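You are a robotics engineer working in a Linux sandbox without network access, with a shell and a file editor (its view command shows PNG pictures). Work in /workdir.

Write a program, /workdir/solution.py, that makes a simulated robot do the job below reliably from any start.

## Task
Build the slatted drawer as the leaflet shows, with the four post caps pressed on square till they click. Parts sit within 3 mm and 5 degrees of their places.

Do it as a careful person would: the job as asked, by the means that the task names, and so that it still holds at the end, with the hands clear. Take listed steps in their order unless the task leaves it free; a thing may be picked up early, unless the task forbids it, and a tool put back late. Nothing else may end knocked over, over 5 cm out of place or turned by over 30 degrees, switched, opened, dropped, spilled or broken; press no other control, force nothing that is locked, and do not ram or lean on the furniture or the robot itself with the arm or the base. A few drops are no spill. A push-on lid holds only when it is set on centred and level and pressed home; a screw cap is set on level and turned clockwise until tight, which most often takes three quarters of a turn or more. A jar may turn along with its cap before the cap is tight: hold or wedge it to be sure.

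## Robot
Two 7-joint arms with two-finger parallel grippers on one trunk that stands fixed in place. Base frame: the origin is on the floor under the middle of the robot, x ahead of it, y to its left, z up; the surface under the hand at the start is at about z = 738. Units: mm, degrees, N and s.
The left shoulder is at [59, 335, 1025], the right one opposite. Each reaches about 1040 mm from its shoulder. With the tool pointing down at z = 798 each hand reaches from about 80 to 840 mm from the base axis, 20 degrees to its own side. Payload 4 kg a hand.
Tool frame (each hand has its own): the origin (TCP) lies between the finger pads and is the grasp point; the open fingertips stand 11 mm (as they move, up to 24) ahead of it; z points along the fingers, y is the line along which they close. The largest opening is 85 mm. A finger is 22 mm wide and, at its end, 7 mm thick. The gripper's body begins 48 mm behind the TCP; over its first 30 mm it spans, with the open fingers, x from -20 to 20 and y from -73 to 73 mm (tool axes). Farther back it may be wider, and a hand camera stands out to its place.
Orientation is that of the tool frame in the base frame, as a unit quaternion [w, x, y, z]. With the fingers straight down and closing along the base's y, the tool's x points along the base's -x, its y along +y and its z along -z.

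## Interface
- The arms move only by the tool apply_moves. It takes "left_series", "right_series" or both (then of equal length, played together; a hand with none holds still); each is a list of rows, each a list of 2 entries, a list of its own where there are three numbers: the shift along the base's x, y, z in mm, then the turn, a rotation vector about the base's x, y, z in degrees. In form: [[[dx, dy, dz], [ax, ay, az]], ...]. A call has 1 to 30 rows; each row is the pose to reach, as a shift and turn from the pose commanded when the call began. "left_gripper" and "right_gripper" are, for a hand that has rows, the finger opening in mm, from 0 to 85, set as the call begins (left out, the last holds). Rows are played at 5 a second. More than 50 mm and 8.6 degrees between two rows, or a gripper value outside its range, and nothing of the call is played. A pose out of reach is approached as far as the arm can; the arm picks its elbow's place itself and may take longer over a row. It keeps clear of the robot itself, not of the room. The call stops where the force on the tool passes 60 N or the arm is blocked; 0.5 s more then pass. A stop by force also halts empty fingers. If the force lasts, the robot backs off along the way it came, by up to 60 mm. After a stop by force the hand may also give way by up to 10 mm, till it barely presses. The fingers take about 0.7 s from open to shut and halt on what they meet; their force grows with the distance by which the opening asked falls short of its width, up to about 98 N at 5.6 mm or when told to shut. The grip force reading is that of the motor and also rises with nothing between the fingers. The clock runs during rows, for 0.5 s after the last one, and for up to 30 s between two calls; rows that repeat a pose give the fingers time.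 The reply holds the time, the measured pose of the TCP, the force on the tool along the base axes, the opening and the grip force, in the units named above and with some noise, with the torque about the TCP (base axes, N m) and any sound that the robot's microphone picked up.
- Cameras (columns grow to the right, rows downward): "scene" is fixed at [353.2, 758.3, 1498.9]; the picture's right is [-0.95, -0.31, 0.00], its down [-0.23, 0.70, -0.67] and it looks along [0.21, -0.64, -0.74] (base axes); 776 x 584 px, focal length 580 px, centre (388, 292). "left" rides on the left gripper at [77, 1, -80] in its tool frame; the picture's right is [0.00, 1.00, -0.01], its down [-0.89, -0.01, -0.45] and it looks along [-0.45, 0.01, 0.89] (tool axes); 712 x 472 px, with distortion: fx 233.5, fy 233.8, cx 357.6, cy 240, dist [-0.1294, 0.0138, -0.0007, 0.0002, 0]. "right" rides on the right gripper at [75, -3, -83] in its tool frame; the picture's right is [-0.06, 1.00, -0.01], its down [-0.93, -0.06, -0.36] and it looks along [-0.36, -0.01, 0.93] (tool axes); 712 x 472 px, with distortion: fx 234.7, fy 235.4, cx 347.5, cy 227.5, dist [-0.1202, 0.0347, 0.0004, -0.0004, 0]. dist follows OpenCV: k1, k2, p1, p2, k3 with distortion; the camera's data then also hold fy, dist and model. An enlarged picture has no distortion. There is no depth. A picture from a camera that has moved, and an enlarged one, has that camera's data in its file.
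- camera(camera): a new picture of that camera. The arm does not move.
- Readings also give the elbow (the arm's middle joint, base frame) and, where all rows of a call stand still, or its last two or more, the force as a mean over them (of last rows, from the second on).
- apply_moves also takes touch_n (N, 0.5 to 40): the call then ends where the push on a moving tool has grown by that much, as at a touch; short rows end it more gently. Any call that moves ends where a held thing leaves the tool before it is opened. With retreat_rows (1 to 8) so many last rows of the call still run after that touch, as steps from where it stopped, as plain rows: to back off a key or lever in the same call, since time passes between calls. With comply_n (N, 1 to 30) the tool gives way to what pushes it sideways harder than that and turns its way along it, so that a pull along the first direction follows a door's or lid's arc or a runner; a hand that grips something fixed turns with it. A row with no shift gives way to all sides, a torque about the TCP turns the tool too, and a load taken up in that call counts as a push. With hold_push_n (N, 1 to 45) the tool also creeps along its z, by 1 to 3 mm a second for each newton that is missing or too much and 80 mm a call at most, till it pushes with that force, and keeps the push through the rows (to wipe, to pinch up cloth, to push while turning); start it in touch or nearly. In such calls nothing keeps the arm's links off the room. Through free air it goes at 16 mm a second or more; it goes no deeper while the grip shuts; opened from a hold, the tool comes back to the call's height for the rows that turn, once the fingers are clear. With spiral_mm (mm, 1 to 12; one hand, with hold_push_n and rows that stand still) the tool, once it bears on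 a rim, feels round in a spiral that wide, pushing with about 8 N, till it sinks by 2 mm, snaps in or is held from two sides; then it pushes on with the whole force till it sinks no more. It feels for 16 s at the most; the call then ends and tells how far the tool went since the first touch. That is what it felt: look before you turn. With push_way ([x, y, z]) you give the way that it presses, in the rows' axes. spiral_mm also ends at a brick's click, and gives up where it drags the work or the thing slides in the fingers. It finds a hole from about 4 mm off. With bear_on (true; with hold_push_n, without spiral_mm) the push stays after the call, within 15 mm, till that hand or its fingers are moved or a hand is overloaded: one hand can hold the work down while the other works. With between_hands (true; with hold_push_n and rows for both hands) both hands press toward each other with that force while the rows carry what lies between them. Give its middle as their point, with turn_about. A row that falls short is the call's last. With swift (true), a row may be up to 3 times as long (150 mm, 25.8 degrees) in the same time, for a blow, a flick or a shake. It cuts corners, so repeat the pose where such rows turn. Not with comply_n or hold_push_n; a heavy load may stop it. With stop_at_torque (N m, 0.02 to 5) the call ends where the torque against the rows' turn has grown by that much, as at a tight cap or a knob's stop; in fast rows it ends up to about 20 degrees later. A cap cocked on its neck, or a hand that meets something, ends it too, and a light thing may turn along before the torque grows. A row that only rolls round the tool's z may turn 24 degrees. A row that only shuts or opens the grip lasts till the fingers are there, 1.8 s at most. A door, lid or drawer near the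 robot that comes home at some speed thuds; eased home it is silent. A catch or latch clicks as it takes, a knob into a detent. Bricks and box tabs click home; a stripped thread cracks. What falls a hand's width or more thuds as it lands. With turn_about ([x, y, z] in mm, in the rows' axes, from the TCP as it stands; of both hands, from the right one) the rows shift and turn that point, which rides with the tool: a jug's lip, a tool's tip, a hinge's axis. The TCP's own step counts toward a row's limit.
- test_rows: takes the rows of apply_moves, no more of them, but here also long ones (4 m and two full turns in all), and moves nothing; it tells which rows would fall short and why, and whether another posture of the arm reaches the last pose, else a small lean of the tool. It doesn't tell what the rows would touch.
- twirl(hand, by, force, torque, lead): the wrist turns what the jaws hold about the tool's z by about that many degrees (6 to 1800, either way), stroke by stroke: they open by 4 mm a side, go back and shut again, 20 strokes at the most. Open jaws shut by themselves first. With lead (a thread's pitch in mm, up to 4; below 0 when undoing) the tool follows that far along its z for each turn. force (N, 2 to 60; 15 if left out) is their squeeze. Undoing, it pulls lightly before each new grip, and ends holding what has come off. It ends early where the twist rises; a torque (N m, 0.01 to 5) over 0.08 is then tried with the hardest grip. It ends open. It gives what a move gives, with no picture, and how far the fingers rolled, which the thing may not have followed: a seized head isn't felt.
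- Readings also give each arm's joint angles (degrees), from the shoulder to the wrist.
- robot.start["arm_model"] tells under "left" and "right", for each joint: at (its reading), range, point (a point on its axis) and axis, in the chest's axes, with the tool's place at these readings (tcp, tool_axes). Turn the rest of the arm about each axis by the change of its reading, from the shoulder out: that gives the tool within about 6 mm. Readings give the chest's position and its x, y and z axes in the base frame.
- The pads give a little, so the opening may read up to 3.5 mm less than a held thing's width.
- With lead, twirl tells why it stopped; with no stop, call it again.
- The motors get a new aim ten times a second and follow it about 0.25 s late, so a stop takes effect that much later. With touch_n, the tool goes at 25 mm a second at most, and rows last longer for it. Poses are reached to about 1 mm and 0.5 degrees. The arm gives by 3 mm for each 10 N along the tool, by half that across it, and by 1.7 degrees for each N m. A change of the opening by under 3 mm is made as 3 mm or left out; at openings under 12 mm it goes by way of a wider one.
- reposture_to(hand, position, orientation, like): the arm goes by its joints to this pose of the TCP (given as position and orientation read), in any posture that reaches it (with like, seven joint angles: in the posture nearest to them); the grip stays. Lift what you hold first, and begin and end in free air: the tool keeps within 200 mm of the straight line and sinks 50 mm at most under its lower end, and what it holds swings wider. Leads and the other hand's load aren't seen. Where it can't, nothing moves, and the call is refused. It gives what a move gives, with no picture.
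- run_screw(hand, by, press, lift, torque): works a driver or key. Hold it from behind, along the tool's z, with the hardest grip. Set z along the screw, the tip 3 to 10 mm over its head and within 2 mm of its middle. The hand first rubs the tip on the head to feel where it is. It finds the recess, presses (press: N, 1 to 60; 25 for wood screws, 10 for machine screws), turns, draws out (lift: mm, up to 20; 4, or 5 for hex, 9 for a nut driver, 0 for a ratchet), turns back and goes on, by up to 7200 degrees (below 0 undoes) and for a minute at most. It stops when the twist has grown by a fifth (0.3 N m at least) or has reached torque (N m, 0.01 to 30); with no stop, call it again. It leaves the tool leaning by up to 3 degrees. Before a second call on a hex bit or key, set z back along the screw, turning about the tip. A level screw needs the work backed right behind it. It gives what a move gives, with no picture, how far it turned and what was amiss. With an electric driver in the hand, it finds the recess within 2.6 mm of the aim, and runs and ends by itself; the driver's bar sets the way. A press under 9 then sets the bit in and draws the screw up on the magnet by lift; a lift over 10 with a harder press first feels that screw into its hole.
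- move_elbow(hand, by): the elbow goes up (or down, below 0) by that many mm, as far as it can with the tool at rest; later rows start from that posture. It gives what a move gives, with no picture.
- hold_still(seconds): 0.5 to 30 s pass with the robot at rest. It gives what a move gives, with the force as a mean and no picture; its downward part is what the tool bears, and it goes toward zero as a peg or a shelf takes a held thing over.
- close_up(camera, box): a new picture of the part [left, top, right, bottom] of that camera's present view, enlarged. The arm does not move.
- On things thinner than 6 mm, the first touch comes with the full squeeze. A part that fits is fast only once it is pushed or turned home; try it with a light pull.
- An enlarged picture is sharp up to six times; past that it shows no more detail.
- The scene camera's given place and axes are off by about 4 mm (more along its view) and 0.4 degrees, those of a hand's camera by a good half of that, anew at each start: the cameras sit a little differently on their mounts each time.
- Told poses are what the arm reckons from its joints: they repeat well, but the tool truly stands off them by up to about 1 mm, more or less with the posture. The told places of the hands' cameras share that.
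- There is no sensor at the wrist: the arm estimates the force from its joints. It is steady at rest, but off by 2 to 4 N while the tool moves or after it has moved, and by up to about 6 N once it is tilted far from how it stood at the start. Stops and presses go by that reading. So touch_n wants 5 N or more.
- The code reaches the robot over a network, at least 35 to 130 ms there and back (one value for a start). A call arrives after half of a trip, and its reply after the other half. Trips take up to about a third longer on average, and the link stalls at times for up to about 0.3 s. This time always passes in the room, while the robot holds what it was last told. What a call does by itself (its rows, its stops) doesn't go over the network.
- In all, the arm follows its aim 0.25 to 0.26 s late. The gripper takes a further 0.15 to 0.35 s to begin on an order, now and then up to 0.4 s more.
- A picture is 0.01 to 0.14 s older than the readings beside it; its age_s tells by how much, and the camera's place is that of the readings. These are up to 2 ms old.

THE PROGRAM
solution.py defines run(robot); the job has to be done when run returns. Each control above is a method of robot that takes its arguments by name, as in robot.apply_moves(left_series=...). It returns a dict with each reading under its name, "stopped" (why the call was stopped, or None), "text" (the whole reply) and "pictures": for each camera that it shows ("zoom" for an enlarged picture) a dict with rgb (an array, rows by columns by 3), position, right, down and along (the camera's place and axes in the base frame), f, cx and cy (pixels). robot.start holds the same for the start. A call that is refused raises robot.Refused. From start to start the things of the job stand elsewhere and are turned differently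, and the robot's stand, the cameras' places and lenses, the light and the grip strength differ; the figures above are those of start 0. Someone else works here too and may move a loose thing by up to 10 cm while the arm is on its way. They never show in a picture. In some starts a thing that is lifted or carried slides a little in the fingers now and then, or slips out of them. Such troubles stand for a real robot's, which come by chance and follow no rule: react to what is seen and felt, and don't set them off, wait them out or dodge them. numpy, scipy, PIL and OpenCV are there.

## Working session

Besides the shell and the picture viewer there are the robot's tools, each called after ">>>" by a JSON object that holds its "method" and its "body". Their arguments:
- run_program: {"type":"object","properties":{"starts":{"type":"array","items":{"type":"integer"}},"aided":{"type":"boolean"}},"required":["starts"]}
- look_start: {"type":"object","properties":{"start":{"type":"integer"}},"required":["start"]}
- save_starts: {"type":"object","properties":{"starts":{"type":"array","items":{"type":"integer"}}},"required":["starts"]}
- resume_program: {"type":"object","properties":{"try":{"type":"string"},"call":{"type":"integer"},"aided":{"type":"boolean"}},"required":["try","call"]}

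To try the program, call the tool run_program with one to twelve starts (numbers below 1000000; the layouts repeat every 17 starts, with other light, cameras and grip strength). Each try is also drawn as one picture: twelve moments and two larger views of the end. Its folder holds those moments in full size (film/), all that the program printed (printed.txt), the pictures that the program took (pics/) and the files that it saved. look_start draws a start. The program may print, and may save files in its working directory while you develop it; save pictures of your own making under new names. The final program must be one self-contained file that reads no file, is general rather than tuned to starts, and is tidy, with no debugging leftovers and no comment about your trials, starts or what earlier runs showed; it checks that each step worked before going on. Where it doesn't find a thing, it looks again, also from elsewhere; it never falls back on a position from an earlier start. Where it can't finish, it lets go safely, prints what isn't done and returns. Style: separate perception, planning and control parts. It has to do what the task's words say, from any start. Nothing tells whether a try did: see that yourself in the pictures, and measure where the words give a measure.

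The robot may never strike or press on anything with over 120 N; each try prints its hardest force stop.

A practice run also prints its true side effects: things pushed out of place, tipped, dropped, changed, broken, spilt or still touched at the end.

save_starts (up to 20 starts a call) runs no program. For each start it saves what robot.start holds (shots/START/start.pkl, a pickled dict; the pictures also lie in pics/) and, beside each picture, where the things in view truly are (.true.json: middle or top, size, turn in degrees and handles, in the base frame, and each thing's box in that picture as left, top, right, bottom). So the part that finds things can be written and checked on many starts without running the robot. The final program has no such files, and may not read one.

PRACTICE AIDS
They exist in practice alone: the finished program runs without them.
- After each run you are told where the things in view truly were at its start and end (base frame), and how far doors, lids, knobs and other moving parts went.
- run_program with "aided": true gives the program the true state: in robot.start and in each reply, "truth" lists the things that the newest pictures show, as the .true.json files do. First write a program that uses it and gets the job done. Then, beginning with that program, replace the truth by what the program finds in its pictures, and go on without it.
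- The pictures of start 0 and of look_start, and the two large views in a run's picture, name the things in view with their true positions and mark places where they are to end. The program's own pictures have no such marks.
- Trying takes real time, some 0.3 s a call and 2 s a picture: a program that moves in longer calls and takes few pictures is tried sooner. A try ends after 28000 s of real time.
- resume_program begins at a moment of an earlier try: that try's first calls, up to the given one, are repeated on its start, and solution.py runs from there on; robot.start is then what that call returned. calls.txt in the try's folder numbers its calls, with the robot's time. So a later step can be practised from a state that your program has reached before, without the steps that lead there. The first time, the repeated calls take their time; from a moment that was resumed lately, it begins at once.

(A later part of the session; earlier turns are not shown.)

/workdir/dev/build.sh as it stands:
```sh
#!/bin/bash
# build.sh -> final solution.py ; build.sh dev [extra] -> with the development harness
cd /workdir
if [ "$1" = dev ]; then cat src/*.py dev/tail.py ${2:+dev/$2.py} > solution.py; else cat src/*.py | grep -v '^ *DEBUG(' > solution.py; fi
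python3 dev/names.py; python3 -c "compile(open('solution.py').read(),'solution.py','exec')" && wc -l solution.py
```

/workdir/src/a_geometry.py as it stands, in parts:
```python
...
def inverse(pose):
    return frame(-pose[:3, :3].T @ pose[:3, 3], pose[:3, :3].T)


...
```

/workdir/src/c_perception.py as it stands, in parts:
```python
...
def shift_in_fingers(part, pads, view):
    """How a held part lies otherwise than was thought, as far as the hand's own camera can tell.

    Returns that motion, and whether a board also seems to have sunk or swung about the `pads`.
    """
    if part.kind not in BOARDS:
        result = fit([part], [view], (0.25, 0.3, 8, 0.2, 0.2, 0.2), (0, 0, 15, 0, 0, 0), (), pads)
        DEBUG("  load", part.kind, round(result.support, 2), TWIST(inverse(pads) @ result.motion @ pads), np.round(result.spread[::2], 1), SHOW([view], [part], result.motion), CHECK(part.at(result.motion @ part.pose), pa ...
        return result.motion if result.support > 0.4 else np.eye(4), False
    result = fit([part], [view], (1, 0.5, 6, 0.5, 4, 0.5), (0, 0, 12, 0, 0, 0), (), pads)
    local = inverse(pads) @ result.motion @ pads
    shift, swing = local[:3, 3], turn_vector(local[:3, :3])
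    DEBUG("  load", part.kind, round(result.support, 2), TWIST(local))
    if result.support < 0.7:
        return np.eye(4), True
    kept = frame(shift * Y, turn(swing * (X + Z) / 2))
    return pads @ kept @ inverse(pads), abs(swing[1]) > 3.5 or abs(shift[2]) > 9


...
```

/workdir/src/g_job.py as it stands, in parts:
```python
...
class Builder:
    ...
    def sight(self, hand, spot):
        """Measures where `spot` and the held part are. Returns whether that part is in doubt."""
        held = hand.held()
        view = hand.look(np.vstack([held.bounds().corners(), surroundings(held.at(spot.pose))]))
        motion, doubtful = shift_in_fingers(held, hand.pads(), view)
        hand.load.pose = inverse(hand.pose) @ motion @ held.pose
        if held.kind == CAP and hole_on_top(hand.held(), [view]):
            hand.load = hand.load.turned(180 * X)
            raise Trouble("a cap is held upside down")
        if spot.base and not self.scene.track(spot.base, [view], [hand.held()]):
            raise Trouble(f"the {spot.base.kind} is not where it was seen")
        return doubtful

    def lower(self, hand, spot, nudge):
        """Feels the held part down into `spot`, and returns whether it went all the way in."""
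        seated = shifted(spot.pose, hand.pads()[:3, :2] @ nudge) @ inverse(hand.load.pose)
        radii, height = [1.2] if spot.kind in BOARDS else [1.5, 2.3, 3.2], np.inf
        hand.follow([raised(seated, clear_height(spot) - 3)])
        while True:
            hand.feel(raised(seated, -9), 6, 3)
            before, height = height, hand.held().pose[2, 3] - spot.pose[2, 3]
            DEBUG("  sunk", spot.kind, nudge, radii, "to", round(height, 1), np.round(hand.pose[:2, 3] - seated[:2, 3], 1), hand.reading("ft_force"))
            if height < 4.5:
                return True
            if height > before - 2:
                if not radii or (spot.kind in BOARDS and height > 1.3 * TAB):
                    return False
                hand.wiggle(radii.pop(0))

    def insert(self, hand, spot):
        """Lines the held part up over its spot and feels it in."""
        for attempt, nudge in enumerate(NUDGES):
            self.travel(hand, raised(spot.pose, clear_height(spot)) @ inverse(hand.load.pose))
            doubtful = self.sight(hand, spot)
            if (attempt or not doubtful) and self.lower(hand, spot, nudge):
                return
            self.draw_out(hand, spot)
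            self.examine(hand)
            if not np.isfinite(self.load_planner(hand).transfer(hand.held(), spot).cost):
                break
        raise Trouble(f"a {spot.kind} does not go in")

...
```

```bash
cd /workdir && cat dev/ed.py && python3 - <<'E'
import sys; sys.path.insert(0,'dev')
def sub(f,a,b):
    s=open(f).read(); assert s.count(a)==1,(f,a,s.count(a)); open(f,'w').write(s.replace(a,b))
p='src/c_perception.py'; g='src/g_job.py'
sub(p,'''    Returns that motion, and whether a board also seems to have sunk or swung about the `pads`.
''','''    Returns that motion, and a rough measure of how far a board has also sunk between the `pads`:
    infinite if the board has swung, or isn't seen clearly.
''')
sub(p,"return result.motion if result.support > 0.4 else np.eye(4), False","return result.motion if result.support > 0.4 else np.eye(4), 0.0")
sub(p,"        return np.eye(4), True\n","        return np.eye(4), np.inf\n")
sub(p,"inverse(pads), abs(swing[1]) > 3.5 or abs(shift[2]) > 9","inverse(pads), shift[2] if abs(swing[1]) < 3.5 else np.inf")
sub(g,'''"""Measures where `spot` and the held part are. Returns whether that part is in doubt."""''','''"""Measures where `spot` and the held part are. Returns how far that part seems to have sunk."""''')
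sub(g,"motion, doubtful = shift","motion, sag = shift")
sub(g,"        return doubtful\n","        return sag\n")
sub(g,"def lower(self, hand, spot, nudge):","def lower(self, hand, spot, nudge, sag):")
sub(g,"            if height < 4.5:\n","            if height < 4.5 or (height < 8.5 and abs(height - sag) < 2.5):\n")
sub(g,'''            doubtful = self.sight(hand, spot)
            if (attempt or not doubtful) and self.lower(hand, spot, nudge):''','''            sag = self.sight(hand, spot)
            if (attempt or abs(sag) < 9) and self.lower(hand, spot, nudge, sag):''')
E
dev/build.sh dev; cat src/e_planning.py
```

```text
def sub(p,*pairs):
    s=open(p).read()
    for a,b in zip(pairs[::2],pairs[1::2]):
        assert s.count(a)==1,(p,a,s.count(a));s=s.replace(a,b)
    open(p,'w').write(s)
def between(p,a,b,new):
    s=open(p).read();i=s.index(a);j=s.index(b,i) if b else len(s);open(p,'w').write(s[:i]+new+s[j:])
2648 solution.py


# ======================================================================================
# Planning
# ======================================================================================

ROW_SHIFT, ROW_TURN = 42.0, 7.8     # the longest row in free air
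HOVER = 20.0                        # a carried part waits this far over its opening
MEETING_HEIGHT = 270.0              # over the table, where the hands meet
STANDOFF = 70.0                     # a hand nears the other one in a straight line from this far
LOOK = 22.0                         # the fingertips wait this far over a part


class Arm:
    """What one arm can reach, judged in its elbow-up posture."""
    UPPER, FORE, HAND = 420.8, 314.4, 309.5
    FAR, NEAR, ZENITH = 724.0, 275.0, 370.0

    def __init__(self, side, start):
        self.sign = 1 if side == "left" else -1
        self.shoulder = np.add(start["arm_model"][side]["point"][1], start["chest position"])

    def wrist(self, pose):
        return pose[:3, 3] - self.HAND * pose[:3, 2] - self.shoulder

    def posture(self, pose):
        """The seven joint angles."""
        wrist, upper, fore = self.wrist(pose), self.UPPER, self.FORE
        span = np.clip(norm(wrist), upper - fore + 1, upper + fore - 1)
        rise = np.degrees(np.arccos((upper ** 2 + span ** 2 - fore ** 2) / (2 * upper * span)))
        bend = np.degrees(np.arccos((span ** 2 - upper ** 2 - fore ** 2) / (2 * upper * fore)))
        pitch = angle_between(Z, wrist) - rise
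        rest = turn(-(pitch + bend) * Y) @ turn(-heading(wrist) * Z) @ pose[:3, :3]
        return np.array([-self.sign * heading(wrist), pitch, 0, bend, self.sign * heading(rest[:, 2]),
                         angle_between(Z, rest[:, 2]), -self.sign * heading(rest[2])])

    def span(self, height):
        """How near and how far from the shoulder's axis the wrist may be at a height.

        The near limit also keeps the upper arm off the vertical, where the shoulder would flip.
        """
        far, near, zenith = (np.sqrt(max(radius ** 2 - rise ** 2, 0)) for radius, rise in (
            (self.FAR, height), (self.NEAR, height), (self.ZENITH, height - self.UPPER)))
        return max(near, zenith), far

    def clamp(self, pose):
        """The nearest pose at the same height that is in reach."""
        wrist = self.wrist(pose)
        out = wrist * (X + Y)
        return shifted(pose, unit(out) * np.clip(norm(out), *self.span(wrist[2])) - out)

    def strain(self, pose):
        """A cost that grows toward the arm's limits and is infinite beyond them."""
        wrist = self.wrist(pose)
        near, far = self.span(wrist[2])
        slack = min(norm(wrist[:2]) - near, far - norm(wrist[:2]))
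        if slack < 0:
            return np.inf
        swivel, bend, roll = np.abs(self.posture(pose)[4:])
        if swivel > 110 or not 15 < bend < 111 or roll > 152:
            return np.inf
        return 2 * ramp(slack, 25, 0) + 2 * ramp(roll, 110, 152) + 2 * ramp(bend, 30, 15)

    def poses_between(self, start, goal, roll):
        """Closely spaced poses that keep the last joint, now at `roll`, within its range."""
        def coordinates(pose, roll):
            lean, spin = lean_and_spin(pose[:3, :3])
            near = heading(self.wrist(pose)) - self.sign * roll
            return np.array([*pose[:3, 3], *lean, near + wrap(spin - near)])

        a, b = coordinates(start, roll), coordinates(goal, self.posture(goal)[6])
        count = int(max(norm(b[:3] - a[:3]) / 30, norm(b[3:] - a[3:]) / 8)) + 2
        return [tool_pose(c[:3], c[6], c[3:6]) for c in np.linspace(a, b, count)]


class Solid:
    """Boxes, with points along their edges, for measuring clearances."""

    def __init__(self, boxes):
        self.boxes = boxes
        self.extents = np.array([np.sort(box.corners(), axis=0)[[0, -1]] for box in boxes])
        self.points = np.vstack([box.outline(np.clip(box.half.min() / 2, 4, 12)) for box in boxes])

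    @staticmethod
    def hand(gap, held=None):
        """A hand and what it holds, in the tool frame."""
        return Solid(finger_boxes(gap) + HOUSING_BOXES + (held.boxes() if held else []))

    def clearance(self, other, pose, enough=30.0):
        """The least distance, up to `enough`, to `other` placed at `pose`."""
        for solid, points in ((self, carry(pose, other.points)), (other, carry(inverse(pose), self.points))):
            low, high = solid.extents[:, 0] - max(enough, 0), solid.extents[:, 1] + max(enough, 0)
            points = points[np.all((points > low.min(axis=0)) & (points < high.max(axis=0)), axis=1)]
            if len(points):
                near = np.all((points.max(axis=0) > low) & (points.min(axis=0) < high), axis=1)
                enough = min([enough] + [solid.boxes[k].distance(points).min() for k in np.flatnonzero(near)])
        return enough


@cache
def gripping_hand(opening, width):
    """The room that a hand needs to close from `opening` on `width`, in the tool frame."""
    return Solid(finger_boxes(opening) + finger_boxes(width) + HOUSING_BOXES)


def room_of(bodies, boxes=()):
    return Solid([*boxes, *(box for body in bodies
                            for box in (body.boxes() if body.kind in (POST, LONG, SHORT) else [body.bounds()]))])


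def plan_route(arm, start, goal, roll, hull, room, floor):
    """Poses up, across and down again, with `hull` above `floor` and clear of `room`."""
    across = arm.poses_between(start, goal, roll)
    arch = np.sin(np.linspace(0, np.pi, len(across)))
    routes = []
    for rise, pull in ((0, 0), (40, 0), (0, 90), (40, 160), (90, 60), (150, 0), (150, 120)):
        lifts = [max(0, floor + rise - carry(pose, hull.points)[:, 2].min()) for pose in across]
        route = [raised(start, lift) for lift in np.arange(25, lifts[0] - 10, 25)]
        route += [shifted(pose, lift * Z - pull * bow * X) for pose, lift, bow in zip(across, lifts, arch)]
        route += [raised(goal, lift) for lift in np.arange(25, lifts[-1] - 10, 25)[::-1]]
        route = [arm.clamp(pose) for pose in route]
        wanted = min(room.clearance(hull, pose, 25.0) for pose in (start, goal))
        spare = min(room.clearance(hull, pose) for pose in route) - wanted
        routes.append((spare, route + [goal]))
        if spare > -1:
            break
    return max(routes, key=lambda pair: pair[0])[1]


def pace(path):
    """Rows along a path that start and end gently."""
    steps = [max(np.divide(difference(a, b), (ROW_SHIFT, ROW_TURN))) for a, b in zip(path, path[1:])]
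    marks = np.cumsum([0, *steps]) + 1e-6 * np.arange(len(path))
    for count in itertools.count(1):
        speeds = np.minimum(1, 0.35 * np.minimum(np.arange(count) + 1, count - np.arange(count)))
        if speeds.sum() >= marks[-1]:
            break
    places = np.interp(np.cumsum(speeds) / speeds.sum() * marks[-1], marks, np.arange(len(path)))
    return [blend(path[int(at)], path[int(np.ceil(at))], at % 1) for at in places]


@dataclass
class Grip:
    """A way to hold a part: the tool's pose in the part's frame."""
    pose: np.ndarray
    width: float
    opening: float
    cost: float


GRIP_FLOOR = {POST: 66.5, LONG: 22.0, SHORT: 22.0, DIVIDER: 53.0, CAP: 2.5}
GRIP_WIDTH = {POST: 26.0, LONG: 8.0, SHORT: 8.0, DIVIDER: 8.0, CAP: 30.0}
GRIP_OFFSETS = {LONG: (0, 22, -22, 55, -55), SHORT: (0, 22, -22), DIVIDER: (0, 22, -22)}
PAD = 11.0      # half a finger's width


def grips_on(part):
    """Grips from above, tilted about the line along which the fingers close."""
    width, own = GRIP_WIDTH[part.kind] * part.scale, Solid(part.at(np.eye(4)).boxes())
    housing = Solid(HOUSING_BOXES)
    spins = (0, 180) if part.kind in GRIP_OFFSETS else (0, 90, 180, 270)
    grips = []
    for spin, tilt, offset in itertools.product(spins, range(-40, 41, 10), GRIP_OFFSETS.get(part.kind, (0,))):
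        lean = turn(tilt * Y)
        level = GRIP_FLOOR[part.kind] * part.scale + PAD * np.abs(lean[2]).sum()
        pose = (upright(0, 0, level, spin) @ frame(offset * part.scale * X, lean @ FINGERS_DOWN)
                @ frame((PAD - fingertip(width)) * Z))
        if own.clearance(housing, pose) > 5:
            grips.append(Grip(pose, width, width + (14 if width < 15 else 18), abs(offset) / 8 + (tilt / 12) ** 2))
    return grips


def grips_round(part):
    """Grips from all sides, for a part that lies anyhow."""
    core, own, axes = part.at(np.eye(4)).core(), Solid(part.at(np.eye(4)).boxes()), np.eye(3)
    housing, grips = Solid(HOUSING_BOXES), []
    for closing, approach, along in itertools.permutations(range(3)):
        width, extent, slack = 2 * core.half[closing], 2 * core.half[approach], core.half[along] - PAD
        fingers, count = Solid(finger_boxes(width + 2)), int(slack / 16)
        depths = {min(extent - 2.2, 2 * PAD), np.clip(extent - 2.2, 1.4 * PAD, 2 * PAD)} if width < 81 else ()
        for depth, way, spin, tilt, step in itertools.product(
                depths, (1, -1), (1, -1), range(-45, 46, 15), range(-count, count + 1)):
            y, z, lean = spin * axes[closing], way * axes[approach], turn(tilt * Y)
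            offset = step * slack / max(count, 1)
            inward = depth - extent / 2 - PAD * np.abs(lean[2]).sum()
            pose = (core.pose @ frame(offset * axes[along] + inward * z, np.column_stack([np.cross(y, z), y, z]) @ lean)
                    @ frame((PAD - fingertip(width)) * Z))
            if own.clearance(fingers, pose, 1) > 0 and own.clearance(housing, pose, 6) > 5:
                cost = abs(offset) / 25 + (tilt / min(depth, 15)) ** 2 + 15 / depth
                grips.append(Grip(pose, width, min(width + 11, 85), cost))
    return sorted(grips, key=lambda grip: grip.cost)


def clear_height(spot):
    """How far over `spot` a part is free of it."""
    return HOVER + (spot.depth * spot.base.scale if spot and spot.base else 0)


@dataclass
class Transfer:
    hand: object    # None where the part already stands as it should
    part: Body
    grip: Grip
    spot: Spot
    seat: Spot      # the seat that this fills; None for a stopover
    cost: float


def cheapest(transfers):
    """The cheapest of the transfers that can be made, or None."""
    return min((way for way in transfers if np.isfinite(way.cost)), key=lambda way: way.cost, default=None)


class Planner:
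    """Chooses hands, grips and, where no grip serves at both ends, a place to regrip."""
    REGRIP_COST = 10.0

    def __init__(self, scene, hands, kind, grips=None):
        self.scene, self.hands = scene, hands
        self.grips = grips or grips_on(Body(kind, np.eye(4), scene.scale))
        self.rooms, self.crowdings, self.tables = {}, {}, {}

    def crowding(self, pose, grip, part):
        """A cost that grows as the hand that grips a part at `pose` nears things other than `part`."""
        tool, hull = pose @ grip.pose, gripping_hand(grip.opening, grip.width)
        key = (tuple(np.round(tool[:3], 2).flat), part)
        if key not in self.crowdings:
            if part not in self.rooms:
                self.rooms[part] = room_of(self.scene.apart_from([part]))
            clear = self.rooms[part].clearance(hull, tool)
            low = carry(tool, hull.points)[:, 2].min() - min(self.scene.table, pose[2, 3])
            self.crowdings[key] = 12 / clear if clear > 2 and low > 0.5 else np.inf
        return self.crowdings[key]

    def wariness(self, tool):
        """A cost for doing again what went wrong before."""
        return 2.5 * sum(max(difference(tool, other)) < 25 for other in self.scene.mishaps)

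    def strains(self, pose, lift):
        """For each hand and grip, the cost of holding a part at `pose` and `lift` higher."""
        return np.array([[grip.cost + max(hand.arm.strain(raised(pose @ grip.pose, up)) for up in (0, lift))
                          for grip in self.grips] for hand in self.hands])

    def costs(self, pose, lift, part):
        key = (pose.tobytes(), lift, part)
        if key not in self.tables:
            table = self.strains(pose, lift)
            for k in np.flatnonzero(np.isfinite(table).any(axis=0)):
                table[:, k] += self.crowding(pose, self.grips[k], part) + self.wariness(pose @ self.grips[k].pose)
            self.tables[key] = table
        return self.tables[key]

    def pick_costs(self, part):
        if part not in self.scene.bodies:
            return np.zeros(1)
        return self.costs(part.pose, max(clear_height(part.spot), 55), part)

    def put_costs(self, part, spot):
        close = part in self.scene.bodies and norm(part.pose[:3, 3] - spot.pose[:3, 3]) < 150
        return self.costs(spot.pose, max(clear_height(spot), 45), part if close else None)

    def transfer(self, part, spot, seat=None, rest=0.0):
        costs = self.pick_costs(part) + self.put_costs(part, spot) + rest
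        hand, grip = np.unravel_index(np.argmin(costs), costs.shape)
        return Transfer(self.hands[hand], part, self.grips[grip], spot, seat, costs.min())

    def first_transfer(self, part, seat, regrip=True):
        """The first transfer on the cheapest way of `part` to `seat`."""
        goals = seat.turns(part.shape.symmetry)
        for goal in goals:
            if part.base is seat.base and max(difference(goal.pose, part.pose)) < 8:
                return Transfer(None, part, None, goal, seat, 0.0)
        ways = [self.transfer(part, goal, seat) for goal in goals]
        if regrip and min(way.cost for way in ways) > self.REGRIP_COST + self.pick_costs(part).min():
            ends = np.min([self.put_costs(part, goal) for goal in goals], axis=0)
            for stop in self.scene.stopovers(seat):
                onward = (self.put_costs(part, stop) + ends).min() + self.REGRIP_COST
                ways.append(self.transfer(part, stop, None, onward))
        return min(ways, key=lambda way: way.cost)

    def next_transfers(self, parts, seats):
        """Shares `parts` out among `seats`; returns the first transfers that can be made now."""
        chosen = []
        for regrip in (False, True) if parts else ():
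            ways = [[self.first_transfer(part, seat, regrip) for seat in seats] for part in parts]
            pairs = linear_sum_assignment([[min(way.cost, 1e3) ** 2 for way in row] for row in ways])
            chosen = [ways[i][k] for i, k in zip(*pairs)]
            if max(way.cost for way in chosen) < 1.5 * self.REGRIP_COST:
                break
        return [way for way in chosen
                if np.isfinite(way.cost) and self.scene.occupant(way.spot) in (None, way.part)]

    def put_by(self, part):
        """The easiest way of a part to a place where it can wait, if there is any."""
        return cheapest(self.transfer(part, spot) for spot in self.scene.stores(part.kind, part.middle()))


def way_out_for(cap, scene, hands):
    """A transfer to more room for a cap that the drawer's walls would hem in; None if it can stay."""
    if scene.bottom.bounds().distance(cap.middle()) > 70:
        return None
    now, later = Planner(scene, hands, CAP), Planner(scene.finished(), hands, CAP)
    costs = {spot: later.put_costs(cap, spot).min() for spot in scene.stores(CAP, cap.middle())}
    return cheapest(now.transfer(cap, spot, None, cost)
                    for spot, cost in costs.items() if cost + 3 < later.pick_costs(cap).min())


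def meeting(arms, tools, height):
    """Where in mid-air a part lets two arms take their `tools` poses, given in its frame.

    Returns the strain and the part's pose. The hands come down from both sides in a V.
    """
    down = unit(sum(tool[:3, 2] for tool in tools))
    aside = unit(sum(-arm.sign * tool[:3, 2] for arm, tool in zip(arms, tools)))
    centred = frame(rotation=np.array([np.cross(down, aside), aside, -down])) @ frame(-tools[0][:3, 3])
    options = []
    for x, pitch, yaw in itertools.product((520, 440, 600), (-15, 0, -35), (0, 25, -25)):
        pose = frame((x, 0, height), turn(yaw * Z) @ turn(pitch * Y)) @ centred
        strain = sum(arm.strain(pose @ tool) for arm, tool in zip(arms, tools))
        if np.isfinite(strain):
            strain += sum(arm.strain(backed(pose @ tool, STANDOFF)) for arm, tool in zip(arms, tools))
        options.append((strain, pose))
        if strain < 0.5:
            break
    return min(options, key=lambda option: option[0])


class Relay:
    """Plans how a part goes from hand to hand until it is held so that it can be put in."""

    def __init__(self, scene, hands, part, seats):
        self.scene, self.hands, self.part = scene, hands, part
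        self.grips = grips_round(part)
        planner = Planner(scene, hands, part.kind)
        stops = scene.stopovers(seats[0]) if seats else scene.stores(part.kind, part.middle())
        costs = np.min([np.full((len(hands), len(planner.grips)), np.inf),
                        *(planner.put_costs(part, goal) for seat in seats for goal in seat.turns(part.shape.symmetry)),
                        *(planner.put_costs(part, stop) + planner.REGRIP_COST for stop in stops)], axis=0)
        tops = part.at(np.eye(4)).ways_up()
        self.last_grips = {hand: [replace(planner.grips[k], pose=top.pose @ planner.grips[k].pose)
                                  for k in np.argsort(row)[:30] if np.isfinite(row[k]) for top in tops]
                           for hand, row in zip(hands, costs)}

    def meet(self, giver, hold, taker, grip):
        """The part's pose in which `taker` can take it with `grip`, if there is any."""
        hulls = [gripping_hand(each.opening, each.width) for each in (hold, grip)]
        if (55 < angle_between(hold.pose[:3, 2], grip.pose[:3, 2]) < 175
                and hulls[0].clearance(hulls[1], inverse(hold.pose) @ grip.pose, 4) > 2.5):
            strain, pose = meeting([giver.arm, taker.arm], [hold.pose, grip.pose], self.scene.table + MEETING_HEIGHT)
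            if np.isfinite(strain):
                return pose
        return None

    def hand_over(self, giver, hold, legs):
        """The other hand's grip and the part's pose for the first of so many hand-overs, or None."""
        taker = self.hands[giver is self.hands[0]]
        for grip in self.last_grips[taker] if legs == 1 else self.grips[:40]:
            pose = self.meet(giver, hold, taker, grip)
            if pose is not None and (legs == 1 or self.hand_over(taker, grip, legs - 1)):
                return grip, pose
        return None

    def pick_up(self):
        """The hand and the grip with which to take the part from where it lies, or None."""
        options = []
        for hand in self.hands:
            for grips, counts in ((self.last_grips[hand], (0,)), (self.grips, (1, 2))):
                costs = Planner(self.scene, [hand], self.part.kind, grips).pick_costs(self.part)[0]
                options += [(cost + 8 * legs, legs, hand, grip)
                            for cost, grip in zip(costs, grips) if np.isfinite(cost) for legs in counts]
        for cost, legs, hand, grip in sorted(options, key=lambda option: option[0])[:40]:
            if not legs or self.hand_over(hand, grip, legs):
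                DEBUG("  pick up", self.part.kind, hand.side, round(cost - 8 * legs, 1), "legs", legs, "width", round(grip.width), "lean", round(angle_between((self.part.pose @ grip.pose)[:3, 2], -Z)), len(options) // 2)
                return hand, grip
        return None


def side_views(board, pads):
    """Tool poses, in a held board's frame, from which a camera looks along the closing line of the `pads`."""
    middle = inverse(board.pose) @ frame(board.middle(), pads[:3, :3])
    return [middle @ frame(rotation=turn(face * X) @ turn(spin * Z)) @ frame((-36, 0, -150))
            for face in (90, -90) for spin in (0, 180)]


def free_slides(scene, part, ways, most):
    """The shortest paths, of up to `most` strides along `ways`, on which a fallen part meets nothing."""
    room, lying, middle = room_of(scene.apart_from([part])), room_of([part]), part.middle()
    squeeze = min(room.clearance(lying, frame(3 * Z)) - 2.5, 1)
    margin = min(within(scene.outline, middle), 80)
    paths, tried = [[np.zeros(3)]], {(0, 0, 0)}
    for path in paths:
        for shift in path[-1] + 15 * ways if len(path) <= most else ():
            if (tuple(np.round(shift)) not in tried and within(scene.outline, middle + shift) >= margin
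                    and room.clearance(lying, frame(shift + 3 * Z), 2) > squeeze):
                paths.append(path + [shift])
            tried.add(tuple(np.round(shift)))
    return paths[1:]


def ways_into_the_open(scene, arms, part):
    """Where fingertips can bear on a fallen part, each with a slide that gives it room; the best first."""
    box, up = part.bounds(), part.uppermost()
    middle, end = part.middle(), box.half.max() * box.pose[:3, np.argmax(box.half)]
    ways = turn(np.outer((0, 180, 90, 270), Z)) @ unit(end * (X + Y) + 1e-3 * X)
    if angle_between(up, Z) > 35 or part.foot() > scene.table + 4:
        # Fingers on its top would slip, or drag what it lies on: a short push frees one end instead.
        return [(middle - np.sign(end @ path[1]) * end - 1.6 * PAD * unit(path[1]), path)
                for path in free_slides(scene, part, ways[:2], 4)[::-1]]
    flat, options = part.levelled(), []
    room, laid = room_of(scene.apart_from([part])), room_of([flat])
    for path in free_slides(scene, part, ways, 24):
        clear = room.clearance(laid, frame(path[-1] + (scene.table - flat.foot()) * Z), 40)
        reach = min(norm((middle + path[-1] - arm.shoulder)[:2]) for arm in arms)
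        if clear > 2:
            options.append((len(path) + 250 / clear + ((reach - 440) / 100) ** 4, path))
    top = middle + (flat.top() - flat.foot()) / 2 * up
    return [(top, path) for _, path in sorted(options, key=lambda option: option[0])[:20]]


def fingertip_path(scene, hands, part, place, shifts):
    """The hand and its poses for setting shut fingertips at a `place` on `part` and moving them, or None."""
    room, options = room_of(scene.apart_from([part])), []
    leans = [np.zeros(3)] + [angle * turn(way * Z) @ X for angle in (14, 28) for way in range(0, 360, 45)]
    for hand, spin, lean in itertools.product(hands, range(0, 360, 30), leans):
        pose = backed(tool_pose(place, yaw_of(part.pose) + spin, lean), fingertip(0))
        path = [shifted(pose, shift) for shift in shifts]
        options.append((norm(lean) / 5 + max(map(hand.arm.strain, [raised(pose, 40), *path[::-3]])), hand, path))
    for cost, hand, path in sorted(options, key=lambda option: option[0]):
        if np.isfinite(cost) and all(room.clearance(gripping_hand(0, 0), pose, 4) > 3 for pose in path):
            return hand, path
    return None


def plan_drag(scene, hands, part):
    ways = ways_into_the_open(scene, [hand.arm for hand in hands], part)
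    return next(filter(None, (fingertip_path(scene, hands, part, *way) for way in ways)), None)


def slide_motions(rack, distance, yaw):
    """The steps of an arc square to a rack's slots, the only way that a part in it can lead it."""
    shares = np.linspace(0, 1, int(max(abs(distance) / 5, abs(yaw) / 2)) + 2)[1:]
    halves = [upright(0, 0, 0, share * yaw / 2) for share in shares]
    return [rack.pose @ half @ frame(share * distance * Y) @ half @ inverse(rack.pose)
            for share, half in zip(shares, halves)]


def slide_nearer(scene, hands, farthest):
    """The slide that brings a rack's `farthest` part within reach; no steps if it can stay."""
    group, planner = scene.group(farthest), Planner(scene, hands, farthest.kind)
    rack, room, load = group[0], room_of(scene.apart_from(group)), room_of(group)
    best, best_cost = [], planner.strains(farthest.pose, 55).min() - 7
    for distance, yaw in itertools.product(range(0, 140, 10), sorted(range(-32, 33, 8), key=abs)):
        motions = slide_motions(rack, -distance * np.sign(rack.pose[0, 1]), yaw)
        cost = distance / 60 + abs(yaw) / 12
        if cost < best_cost:
            cost += planner.strains(motions[-1] @ farthest.pose, 55).min()
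        if cost < best_cost and min(room.clearance(load, motion) for motion in motions[::-3]) > 5:
            best, best_cost = motions, cost
    return best


def slide_back(scene, rack, home):
    """The slide of a rack toward `home`, as far as its way is free; no steps if it is as good as there."""
    group, yaw = scene.group(rack), wrap(yaw_of(home) - yaw_of(rack.pose), 180)
    room, load = room_of(scene.apart_from(group)), room_of(group)
    distance = carry(inverse(rack.pose @ upright(0, 0, 0, yaw / 2)), home[:3, 3])[1]
    motions = list(itertools.takewhile(lambda motion: room.clearance(load, motion) > 2,
                                       slide_motions(rack, distance, yaw)))
    return motions if len(motions) > 3 else []
```

>>> {"method": "run_program", "body": {"starts": [255,256,257,258,260,261,262,263,269,271], "aided": true}}

```text
start 255: the program ran to its end; ended at 735 s after 363 calls; force stops 0; side effects: none; picture: runs/028_start255/film.png
truly, at the start (base frame, mm): drawer bottom middle [531.0, 40.0, 747.0], turned -85.0 degrees; corner post middle [680.0, -174.0, 798.0], turned 140.0 degrees; corner post middle [645.0, -216.0, 798.0], turned 44.0 degrees; corner post middle [610.0, -258.0, 798.0], turned -40.0 degrees; corner post middle [575.0, -300.0, 798.0], turned -42.0 degrees; long slat middle [432.0, 406.0, 771.0], turned 74.0 degrees; long slat middle [463.0, 397.0, 771.0], turned 74.0 degrees; long slat middle [494.0, 389.0, 771.0], turned 74.0 degrees; long slat middle [525.0, 380.0, 771.0], turned 74.0 degrees; short slat middle [694.0, 316.0, 771.0], turned 71.0 degrees; short slat middle [725.0, 305.0, 771.0], turned 71.0 degrees; short slat middle [755.0, 294.0, 771.0], turned 71.0 degrees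; short slat middle [785.0, 284.0, 771.0], turned 71.0 degrees; divider middle [816.0, 273.0, 795.0], turned 71.0 degrees; post cap middle [564.0, -158.0, 745.0], turned -4.0 degrees; post cap middle [326.0, -105.0, 745.0], turned 94.0 degrees
truly, at the end (base frame, mm): drawer bottom middle [530.0, 40.0, 747.0], turned -85.0 degrees; corner post middle [586.0, 155.0, 796.0], turned -175.0 degrees; corner post middle [606.0, -63.0, 796.0], turned 95.0 degrees; corner post middle [474.0, -75.0, 796.0], turned 5.0 degrees; corner post middle [454.0, 142.0, 796.0], turned -85.0 degrees; long slat middle [596.0, 47.0, 820.0], turned -85.0 degrees; long slat middle [464.0, 33.0, 777.0], turned -85.0 degrees; long slat middle [596.0, 46.0, 777.0], turned -85.0 degrees; long slat middle [464.0, 33.0, 820.0], turned -85.0 degrees; short slat middle [520.0, 149.0, 777.0], turned 5.0 degrees; short slat middle [540.0, -69.0, 777.0], turned -175.0 degrees; short slat middle [520.0, 149.0, 820.0], turned -174.0 degrees; short slat middle [541.0, -69.0, 820.0], turned -175.0 degrees; divider middle [530.0, 40.0, 785.0], turned -175.0 degrees; post cap middle [474.0, -75.0, 848.0], turned -174.0 degrees; post cap middle [586.0, 155.0, 848.0], turned 6.0 degrees
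The drawer is built, and all four caps have clicked.

start 256: the program ran to its end; ended at 684 s after 335 calls; force stops 0; side effects: none; picture: runs/028_start256/film.png
truly, at the start (base frame, mm): drawer bottom middle [581.0, 166.0, 746.0], turned -70.0 degrees; corner post middle [488.0, 8.0, 796.0], turned 11.0 degrees; corner post middle [498.0, -46.0, 796.0], turned -172.0 degrees; corner post middle [508.0, -99.0, 796.0], turned 6.0 degrees; corner post middle [518.0, -153.0, 796.0], turned 101.0 degrees; long slat middle [382.0, 415.0, 769.0], turned 104.0 degrees; long slat middle [413.0, 423.0, 769.0], turned 104.0 degrees; long slat middle [444.0, 431.0, 769.0], turned 104.0 degrees; long slat middle [475.0, 439.0, 769.0], turned -76.0 degrees; short slat middle [598.0, 427.0, 769.0], turned 96.0 degrees; short slat middle [630.0, 430.0, 769.0], turned 96.0 degrees; short slat middle [661.0, 433.0, 769.0], turned 96.0 degrees; short slat middle [693.0, 437.0, 769.0], turned 96.0 degrees; divider middle [726.0, 426.0, 793.0], turned 96.0 degrees; post cap middle [423.0, 184.0, 744.0], turned -98.0 degrees; post cap middle [607.0, -162.0, 744.0], turned 22.0 degrees
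truly, at the end (base frame, mm): drawer bottom middle [579.0, 164.0, 746.0], turned -70.0 degrees; corner post middle [554.0, 40.0, 794.0], turned 20.0 degrees; corner post middle [481.0, 244.0, 794.0], turned -71.0 degrees; corner post middle [678.0, 84.0, 794.0], turned 110.0 degrees; corner post middle [605.0, 288.0, 794.0], turned -160.0 degrees; long slat middle [641.0, 186.0, 817.0], turned 110.0 degrees; long slat middle [517.0, 143.0, 817.0], turned 110.0 degrees; long slat middle [641.0, 186.0, 775.0], turned 110.0 degrees; long slat middle [517.0, 142.0, 775.0], turned -70.0 degrees; short slat middle [616.0, 62.0, 775.0], turned -160.0 degrees; short slat middle [543.0, 266.0, 775.0], turned -160.0 degrees; short slat middle [543.0, 266.0, 817.0], turned -160.0 degrees; short slat middle [616.0, 62.0, 817.0], turned -161.0 degrees; divider middle [579.0, 164.0, 784.0], turned -160.0 degrees; post cap middle [481.0, 244.0, 846.0], turned -71.0 degrees; post cap middle [554.0, 40.0, 846.0], turned 20.0 degrees
The drawer is built, and all four caps have clicked.

start 257: the program ran to its end; ended at 688 s after 333 calls; force stops 0; side effects: none; picture: runs/028_start257/film.png
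truly, at the start (base frame, mm): drawer bottom middle [443.0, 229.0, 745.0], turned -73.0 degrees; corner post middle [592.0, 51.0, 802.0], turned 178.0 degrees; corner post middle [594.0, -11.0, 802.0], turned 6.0 degrees; corner post middle [597.0, -73.0, 802.0], turned 2.0 degrees; corner post middle [599.0, -135.0, 802.0], turned 92.0 degrees; long slat middle [313.0, 510.0, 772.0], turned 89.0 degrees; long slat middle [350.0, 510.0, 772.0], turned 89.0 degrees; long slat middle [386.0, 509.0, 772.0], turned 89.0 degrees; long slat middle [422.0, 509.0, 772.0], turned 89.0 degrees; short slat middle [542.0, 537.0, 772.0], turned -47.0 degrees; short slat middle [568.0, 562.0, 772.0], turned 134.0 degrees; short slat middle [594.0, 588.0, 772.0], turned 134.0 degrees; short slat middle [621.0, 613.0, 772.0], turned 134.0 degrees; divider middle [647.0, 638.0, 799.0], turned 134.0 degrees; post cap middle [660.0, 174.0, 742.0], turned 105.0 degrees; post cap middle [747.0, -44.0, 742.0], turned -153.0 degrees
truly, at the end (base frame, mm): drawer bottom middle [445.0, 228.0, 745.0], turned -73.0 degrees; corner post middle [337.0, 324.0, 800.0], turned -73.0 degrees; corner post middle [553.0, 132.0, 800.0], turned 107.0 degrees; corner post middle [480.0, 368.0, 800.0], turned -163.0 degrees; corner post middle [410.0, 88.0, 800.0], turned 17.0 degrees; long slat middle [517.0, 251.0, 827.0], turned -73.0 degrees; long slat middle [373.0, 206.0, 827.0], turned -73.0 degrees; long slat middle [517.0, 251.0, 778.0], turned -73.0 degrees; long slat middle [373.0, 206.0, 778.0], turned -73.0 degrees; short slat middle [482.0, 110.0, 778.0], turned 17.0 degrees; short slat middle [409.0, 346.0, 778.0], turned -163.0 degrees; short slat middle [481.0, 110.0, 827.0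], turned -163.0 degrees; short slat middle [408.0, 346.0, 827.0], turned -163.0 degrees; divider middle [445.0, 228.0, 788.0], turned -163.0 degrees; post cap middle [480.0, 368.0, 859.0], turned -72.0 degrees; post cap middle [337.0, 324.0, 859.0], turned -73.0 degrees
The drawer is built, and all four caps have clicked.

start 258: the program ran to its end; ended at 725 s after 361 calls; force stops 0; side effects: none; picture: runs/028_start258/film.png
truly, at the start (base frame, mm): drawer bottom middle [597.0, 38.0, 756.0], turned 5.0 degrees; corner post middle [621.0, -107.0, 810.0], turned 10.0 degrees; corner post middle [626.0, -166.0, 810.0], turned -86.0 degrees; corner post middle [630.0, -224.0, 810.0], turned -171.0 degrees; corner post middle [635.0, -283.0, 810.0], turned 8.0 degrees; long slat middle [414.0, 276.0, 782.0], turned 95.0 degrees; long slat middle [449.0, 279.0, 782.0], turned 95.0 degrees; long slat middle [483.0, 281.0, 782.0], turned 95.0 degrees; long slat middle [517.0, 284.0, 782.0], turned 95.0 degrees; short slat middle [587.0, 333.0, 782.0], turned 89.0 degrees; short slat middle [622.0, 332.0, 782.0], turned 88.0 degrees; short slat middle [656.0, 331.0, 782.0], turned 88.0 degrees; short slat middle [690.0, 329.0, 782.0], turned 88.0 degrees; divider middle [725.0, 328.0, 807.0], turned 88.0 degrees; post cap middle [515.0, -159.0, 754.0], turned 58.0 degrees; post cap middle [769.0, -247.0, 754.0], turned 49.0 degrees
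truly, at the end (base frame, mm): drawer bottom middle [599.0, 36.0, 756.0], turned 6.0 degrees; corner post middle [723.0, -22.0, 808.0], turned 96.0 degrees; corner post middle [707.0, 119.0, 808.0], turned -174.0 degrees; corner post middle [491.0, -47.0, 808.0], turned 6.0 degrees; corner post middle [476.0, 94.0, 808.0], turned -84.0 degrees; long slat middle [591.0, 107.0, 833.0], turned 6.0 degrees; long slat middle [592.0, 106.0, 788.0], turned 6.0 degrees; long slat middle [607.0, -35.0, 788.0], turned 6.0 degrees; long slat middle [607.0, -35.0, 833.0], turned 6.0 degrees; short slat middle [715.0, 48.0, 788.0], turned 96.0 degrees; short slat middle [483.0, 23.0, 788.0], turned 96.0 degrees; short slat middle [483.0, 24.0, 833.0], turned 96.0 degrees; short slat middle [715.0, 49.0, 833.0], turned 96.0 degrees; divider middle [599.0, 36.0, 797.0], turned 96.0 degrees; post cap middle [707.0, 119.0, 864.0], turned 96.0 degrees; post cap middle [723.0, -22.0, 864.0], turned 7.0 degrees
The drawer is built, and all four caps have clicked.

start 260: the program ran to its end; ended at 661 s after 327 calls; force stops 0; side effects: none; picture: runs/028_start260/film.png
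truly, at the start (base frame, mm): drawer bottom middle [519.0, 167.0, 739.0], turned -83.0 degrees; corner post middle [518.0, -40.0, 792.0], turned 4.0 degrees; corner post middle [522.0, -97.0, 792.0], turned -88.0 degrees; corner post middle [526.0, -155.0, 792.0], turned -82.0 degrees; corner post middle [530.0, -212.0, 792.0], turned 7.0 degrees; long slat middle [354.0, 484.0, 765.0], turned 74.0 degrees; long slat middle [386.0, 475.0, 765.0], turned 74.0 degrees; long slat middle [419.0, 466.0, 765.0], turned 74.0 degrees; long slat middle [451.0, 457.0, 765.0], turned 74.0 degrees; short slat middle [555.0, 473.0, 765.0], turned 85.0 degrees; short slat middle [589.0, 471.0, 765.0], turned 86.0 degrees; short slat middle [622.0, 469.0, 765.0], turned 86.0 degrees; short slat middle [656.0, 467.0, 765.0], turned 86.0 degrees; divider middle [689.0, 465.0, 789.0], turned 86.0 degrees; post cap middle [513.0, -294.0, 737.0], turned -134.0 degrees; post cap middle [682.0, 111.0, 737.0], turned -88.0 degrees
truly, at the end (base frame, mm): drawer bottom middle [523.0, 168.0, 739.0], turned -83.0 degrees; corner post middle [606.0, 63.0, 790.0], turned 97.0 degrees; corner post middle [440.0, 272.0, 790.0], turned -83.0 degrees; corner post middle [578.0, 289.0, 790.0], turned -174.0 degrees; corner post middle [468.0, 46.0, 790.0], turned 7.0 degrees; long slat middle [592.0, 176.0, 815.0], turned -83.0 degrees; long slat middle [453.0, 160.0, 815.0], turned -83.0 degrees; long slat middle [454.0, 159.0, 770.0], turned -83.0 degrees; long slat middle [592.0, 175.0, 770.0], turned -83.0 degrees; short slat middle [536.0, 54.0, 770.0], turned -173.0 degrees; short slat middle [509.0, 281.0, 770.0], turned -173.0 degrees; short slat middle [508.0, 281.0, 815.0],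 turned -173.0 degrees; short slat middle [537.0, 54.0, 815.0], turned -173.0 degrees; divider middle [522.0, 168.0, 779.0], turned -173.0 degrees; post cap middle [468.0, 46.0, 845.0], turned -83.0 degrees; post cap middle [578.0, 289.0, 845.0], turned -83.0 degrees
The drawer is built, and all four caps have clicked.

start 261: the program ran to its end; ended at 724 s after 369 calls; force stops 0; side effects: none; picture: runs/028_start261/film.png
truly, at the start (base frame, mm): drawer bottom middle [582.0, -73.0, 757.0], turned 170.0 degrees; corner post middle [490.0, -246.0, 809.0], turned -32.0 degrees; corner post middle [461.0, -293.0, 809.0], turned -122.0 degrees; corner post middle [431.0, -340.0, 809.0], turned -116.0 degrees; corner post middle [402.0, -387.0, 809.0], turned -125.0 degrees; long slat middle [375.0, 209.0, 782.0], turned 78.0 degrees; long slat middle [407.0, 202.0, 782.0], turned 78.0 degrees; long slat middle [439.0, 195.0, 782.0], turned 78.0 degrees; long slat middle [476.0, 210.0, 782.0], turned 78.0 degrees; short slat middle [590.0, 227.0, 782.0], turned 105.0 degrees; short slat middle [622.0, 235.0, 782.0], turned 105.0 degrees; short slat middle [653.0, 244.0, 782.0], turned 105.0 degrees; short slat middle [685.0, 252.0, 782.0], turned 105.0 degrees; divider middle [716.0, 261.0, 806.0], turned 105.0 degrees; post cap middle [301.0, -437.0, 756.0], turned -114.0 degrees; post cap middle [318.0, -77.0, 756.0], turned -170.0 degrees
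truly, at the end (base frame, mm): drawer bottom middle [584.0, -73.0, 757.0], turned 170.0 degrees; corner post middle [463.0, -119.0, 807.0], turned -11.0 degrees; corner post middle [488.0, 13.0, 807.0], turned -99.0 degrees; corner post middle [681.0, -159.0, 807.0], turned 80.0 degrees; corner post middle [705.0, -26.0, 807.0], turned 170.0 degrees; long slat middle [573.0, -139.0, 831.0], turned -10.0 degrees; long slat middle [596.0, -6.0, 788.0], turned 170.0 degrees; long slat middle [573.0, -139.0, 788.0], turned -10.0 degrees; long slat middle [596.0, -6.0, 831.0], turned 170.0 degrees; short slat middle [476.0, -53.0, 788.0], turned 80.0 degrees; short slat middle [693.0, -92.0, 788.0], turned 80.0 degrees; short slat middle [693.0, -93.0, 831.0], turned 80.0 degrees; short slat middle [476.0, -53.0, 831.0], turned 80.0 degrees; divider middle [584.0, -73.0, 796.0], turned 79.0 degrees; post cap middle [705.0, -26.0, 860.0], turned 80.0 degrees; post cap middle [488.0, 13.0, 860.0], turned 170.0 degrees
The drawer is built, and all four caps have clicked.

start 262: the program ran to its end; ended at 973 s after 503 calls; force stops 0; side effects: none; picture: runs/028_start262/film.png
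truly, at the start (base frame, mm): drawer bottom middle [564.0, 72.0, 753.0], turned 97.0 degrees; corner post middle [568.0, -106.0, 803.0], turned -7.0 degrees; corner post middle [558.0, -159.0, 803.0], turned -101.0 degrees; corner post middle [547.0, -213.0, 803.0], turned -103.0 degrees; corner post middle [537.0, -266.0, 803.0], turned -105.0 degrees; long slat middle [483.0, 373.0, 777.0], turned 68.0 degrees; long slat middle [512.0, 361.0, 777.0], turned 68.0 degrees; long slat middle [542.0, 349.0, 777.0], turned 68.0 degrees; long slat middle [572.0, 337.0, 777.0], turned 68.0 degrees; short slat middle [676.0, 318.0, 777.0], turned -66.0 degrees; short slat middle [705.0, 331.0, 777.0], turned 114.0 degrees; short slat middle [734.0, 344.0, 777.0], turned 114.0 degrees; short slat middle [763.0, 357.0, 777.0], turned 114.0 degrees; divider middle [792.0, 371.0, 800.0], turned -66.0 degrees; post cap middle [411.0, -118.0, 751.0], turned -154.0 degrees; post cap middle [327.0, -92.0, 751.0], turned -93.0 degrees
truly, at the end (base frame, mm): drawer bottom middle [565.0, 73.0, 753.0], turned 97.0 degrees; corner post middle [618.0, 188.0, 801.0], turned -173.0 degrees; corner post middle [487.0, 173.0, 801.0], turned -84.0 degrees; corner post middle [643.0, -27.0, 801.0], turned 96.0 degrees; corner post middle [512.0, -42.0, 801.0], turned 7.0 degrees; long slat middle [630.0, 80.0, 825.0], turned -83.0 degrees; long slat middle [499.0, 65.0, 825.0], turned -83.0 degrees; long slat middle [499.0, 65.0, 782.0], turned -83.0 degrees; long slat middle [630.0, 81.0, 782.0], turned -83.0 degrees; short slat middle [552.0, 181.0, 782.0], turned 7.0 degrees; short slat middle [577.0, -34.0, 782.0], turned -173.0 degrees; short slat middle [551.0, 181.0, 825.0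], turned -174.0 degrees; short slat middle [578.0, -34.0, 825.0], turned -173.0 degrees; divider middle [564.0, 73.0, 791.0], turned 7.0 degrees; post cap middle [618.0, 188.0, 853.0], turned 97.0 degrees; post cap middle [512.0, -42.0, 853.0], turned 97.0 degrees
The drawer is built, and all four caps have clicked.

start 263: the program ran to its end; ended at 701 s after 345 calls; force stops 0; side effects: none; picture: runs/028_start263/film.png
truly, at the start (base frame, mm): drawer bottom middle [435.0, 106.0, 740.0], turned -180.0 degrees; corner post middle [478.0, -82.0, 794.0], turned 40.0 degrees; corner post middle [516.0, -127.0, 794.0], turned 135.0 degrees; corner post middle [554.0, -172.0, 794.0], turned 37.0 degrees; corner post middle [591.0, -217.0, 794.0], turned 134.0 degrees; long slat middle [308.0, 368.0, 766.0], turned 66.0 degrees; long slat middle [340.0, 354.0, 766.0], turned 66.0 degrees; long slat middle [372.0, 340.0, 766.0], turned 66.0 degrees; long slat middle [403.0, 327.0, 766.0], turned 66.0 degrees; short slat middle [515.0, 356.0, 766.0], turned 68.0 degrees; short slat middle [547.0, 343.0, 766.0], turned 68.0 degrees; short slat middle [578.0, 330.0, 766.0], turned 68.0 degrees; short slat middle [610.0, 317.0, 766.0], turned 68.0 degrees; divider middle [642.0, 304.0, 791.0], turned 68.0 degrees; post cap middle [407.0, -115.0, 738.0], turned -108.0 degrees; post cap middle [313.0, -217.0, 738.0], turned -90.0 degrees
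truly, at the end (base frame, mm): drawer bottom middle [435.0, 107.0, 740.0], turned 180.0 degrees; corner post middle [318.0, 37.0, 792.0], turned 0.0 degrees; corner post middle [553.0, 177.0, 792.0], turned 180.0 degrees; corner post middle [552.0, 35.0, 792.0], turned 89.0 degrees; corner post middle [319.0, 179.0, 792.0], turned -90.0 degrees; long slat middle [435.0, 178.0, 817.0], turned 0.0 degrees; long slat middle [435.0, 36.0, 817.0], turned 0.0 degrees; long slat middle [436.0, 178.0, 772.0], turned 0.0 degrees; long slat middle [435.0, 36.0, 772.0], turned 0.0 degrees; short slat middle [552.0, 106.0, 772.0], turned -90.0 degrees; short slat middle [319.0, 108.0, 772.0], turned -90.0 degrees; short slat middle [318.0, 108.0, 817.0], turned -90.0 degrees; short slat middle [552.0, 106.0, 817.0], turned 90.0 degrees; divider middle [435.0, 107.0, 781.0], turned -90.0 degrees; post cap middle [552.0, 35.0, 848.0], turned 0.0 degrees; post cap middle [553.0, 177.0, 848.0], turned -91.0 degrees
The drawer is built, and all four caps have clicked.

start 269: the program ran to its end; ended at 734 s after 377 calls; force stops 0; side effects: none; picture: runs/028_start269/film.png
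truly, at the start (base frame, mm): drawer bottom middle [553.0, 96.0, 740.0], turned -108.0 degrees; corner post middle [598.0, -159.0, 789.0], turned 137.0 degrees; corner post middle [566.0, -202.0, 789.0], turned -127.0 degrees; corner post middle [533.0, -245.0, 789.0], turned 142.0 degrees; corner post middle [501.0, -289.0, 789.0], turned -39.0 degrees; long slat middle [347.0, 337.0, 763.0], turned 104.0 degrees; long slat middle [378.0, 345.0, 763.0], turned 104.0 degrees; long slat middle [408.0, 353.0, 763.0], turned 104.0 degrees; long slat middle [439.0, 360.0, 763.0], turned 104.0 degrees; short slat middle [543.0, 326.0, 763.0], turned -80.0 degrees; short slat middle [574.0, 331.0, 763.0], turned 100.0 degrees; short slat middle [605.0, 336.0, 763.0], turned -80.0 degrees; short slat middle [636.0, 341.0, 763.0], turned 100.0 degrees; divider middle [670.0, 330.0, 787.0], turned 101.0 degrees; post cap middle [388.0, 154.0, 738.0], turned -131.0 degrees; post cap middle [416.0, -326.0, 738.0], turned 125.0 degrees
truly, at the end (base frame, mm): drawer bottom middle [553.0, 97.0, 740.0], turned -107.0 degrees; corner post middle [646.0, 181.0, 787.0], turned 163.0 degrees; corner post middle [522.0, 219.0, 787.0], turned -107.0 degrees; corner post middle [584.0, -24.0, 787.0], turned 73.0 degrees; corner post middle [459.0, 14.0, 787.0], turned -17.0 degrees; long slat middle [490.0, 117.0, 811.0], turned 73.0 degrees; long slat middle [615.0, 79.0, 811.0], turned 73.0 degrees; long slat middle [615.0, 78.0, 769.0], turned 73.0 degrees; long slat middle [490.0, 117.0, 769.0], turned 73.0 degrees; short slat middle [584.0, 200.0, 769.0], turned -17.0 degrees; short slat middle [521.0, -5.0, 769.0], turned 163.0 degrees; short slat middle [585.0, 199.0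, 811.0], turned -17.0 degrees; short slat middle [521.0, -5.0, 811.0], turned 163.0 degrees; divider middle [552.0, 97.0, 777.0], turned 163.0 degrees; post cap middle [459.0, 14.0, 839.0], turned -107.0 degrees; post cap middle [584.0, -24.0, 839.0], turned 163.0 degrees
The drawer is built, and all four caps have clicked.

start 271: the program ran to its end; ended at 702 s after 347 calls; force stops 0; side effects: none; picture: runs/028_start271/film.png
truly, at the start (base frame, mm): drawer bottom middle [526.0, 36.0, 752.0], turned -95.0 degrees; corner post middle [545.0, -175.0, 808.0], turned -14.0 degrees; corner post middle [527.0, -234.0, 808.0], turned -112.0 degrees; corner post middle [510.0, -293.0, 808.0], turned -112.0 degrees; corner post middle [493.0, -351.0, 808.0], turned 159.0 degrees; long slat middle [409.0, 344.0, 779.0], turned 86.0 degrees; long slat middle [445.0, 342.0, 779.0], turned 86.0 degrees; long slat middle [481.0, 340.0, 779.0], turned 86.0 degrees; long slat middle [517.0, 338.0, 779.0], turned 86.0 degrees; short slat middle [570.0, 287.0, 779.0], turned 83.0 degrees; short slat middle [605.0, 283.0, 779.0], turned 83.0 degrees; short slat middle [641.0, 278.0, 779.0], turned 83.0 degrees; short slat middle [677.0, 274.0, 779.0], turned 83.0 degrees; divider middle [712.0, 270.0, 806.0], turned 83.0 degrees; post cap middle [328.0, -95.0, 750.0], turned -98.0 degrees; post cap middle [322.0, 26.0, 750.0], turned 57.0 degrees
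truly, at the end (base frame, mm): drawer bottom middle [527.0, 34.0, 752.0], turned -96.0 degrees; corner post middle [614.0, 147.0, 806.0], turned 175.0 degrees; corner post middle [467.0, 163.0, 806.0], turned -96.0 degrees; corner post middle [441.0, -79.0, 806.0], turned -6.0 degrees; corner post middle [589.0, -95.0, 806.0], turned 84.0 degrees; long slat middle [602.0, 27.0, 833.0], turned 84.0 degrees; long slat middle [454.0, 42.0, 833.0], turned 84.0 degrees; long slat middle [602.0, 26.0, 785.0], turned 84.0 degrees; long slat middle [454.0, 42.0, 785.0], turned 84.0 degrees; short slat middle [515.0, -87.0, 785.0], turned 174.0 degrees; short slat middle [541.0, 155.0, 785.0], turned 174.0 degrees; short slat middle [515.0, -87.0, 833.0], turned 174.0 degrees; short slat middle [541.0, 155.0, 833.0], turned 174.0 degrees; divider middle [528.0, 34.0, 795.0], turned 174.0 degrees; post cap middle [614.0, 147.0, 865.0], turned -6.0 degrees; post cap middle [589.0, -95.0, 865.0], turned 84.0 degrees
The drawer is built, and all four caps have clicked.
```

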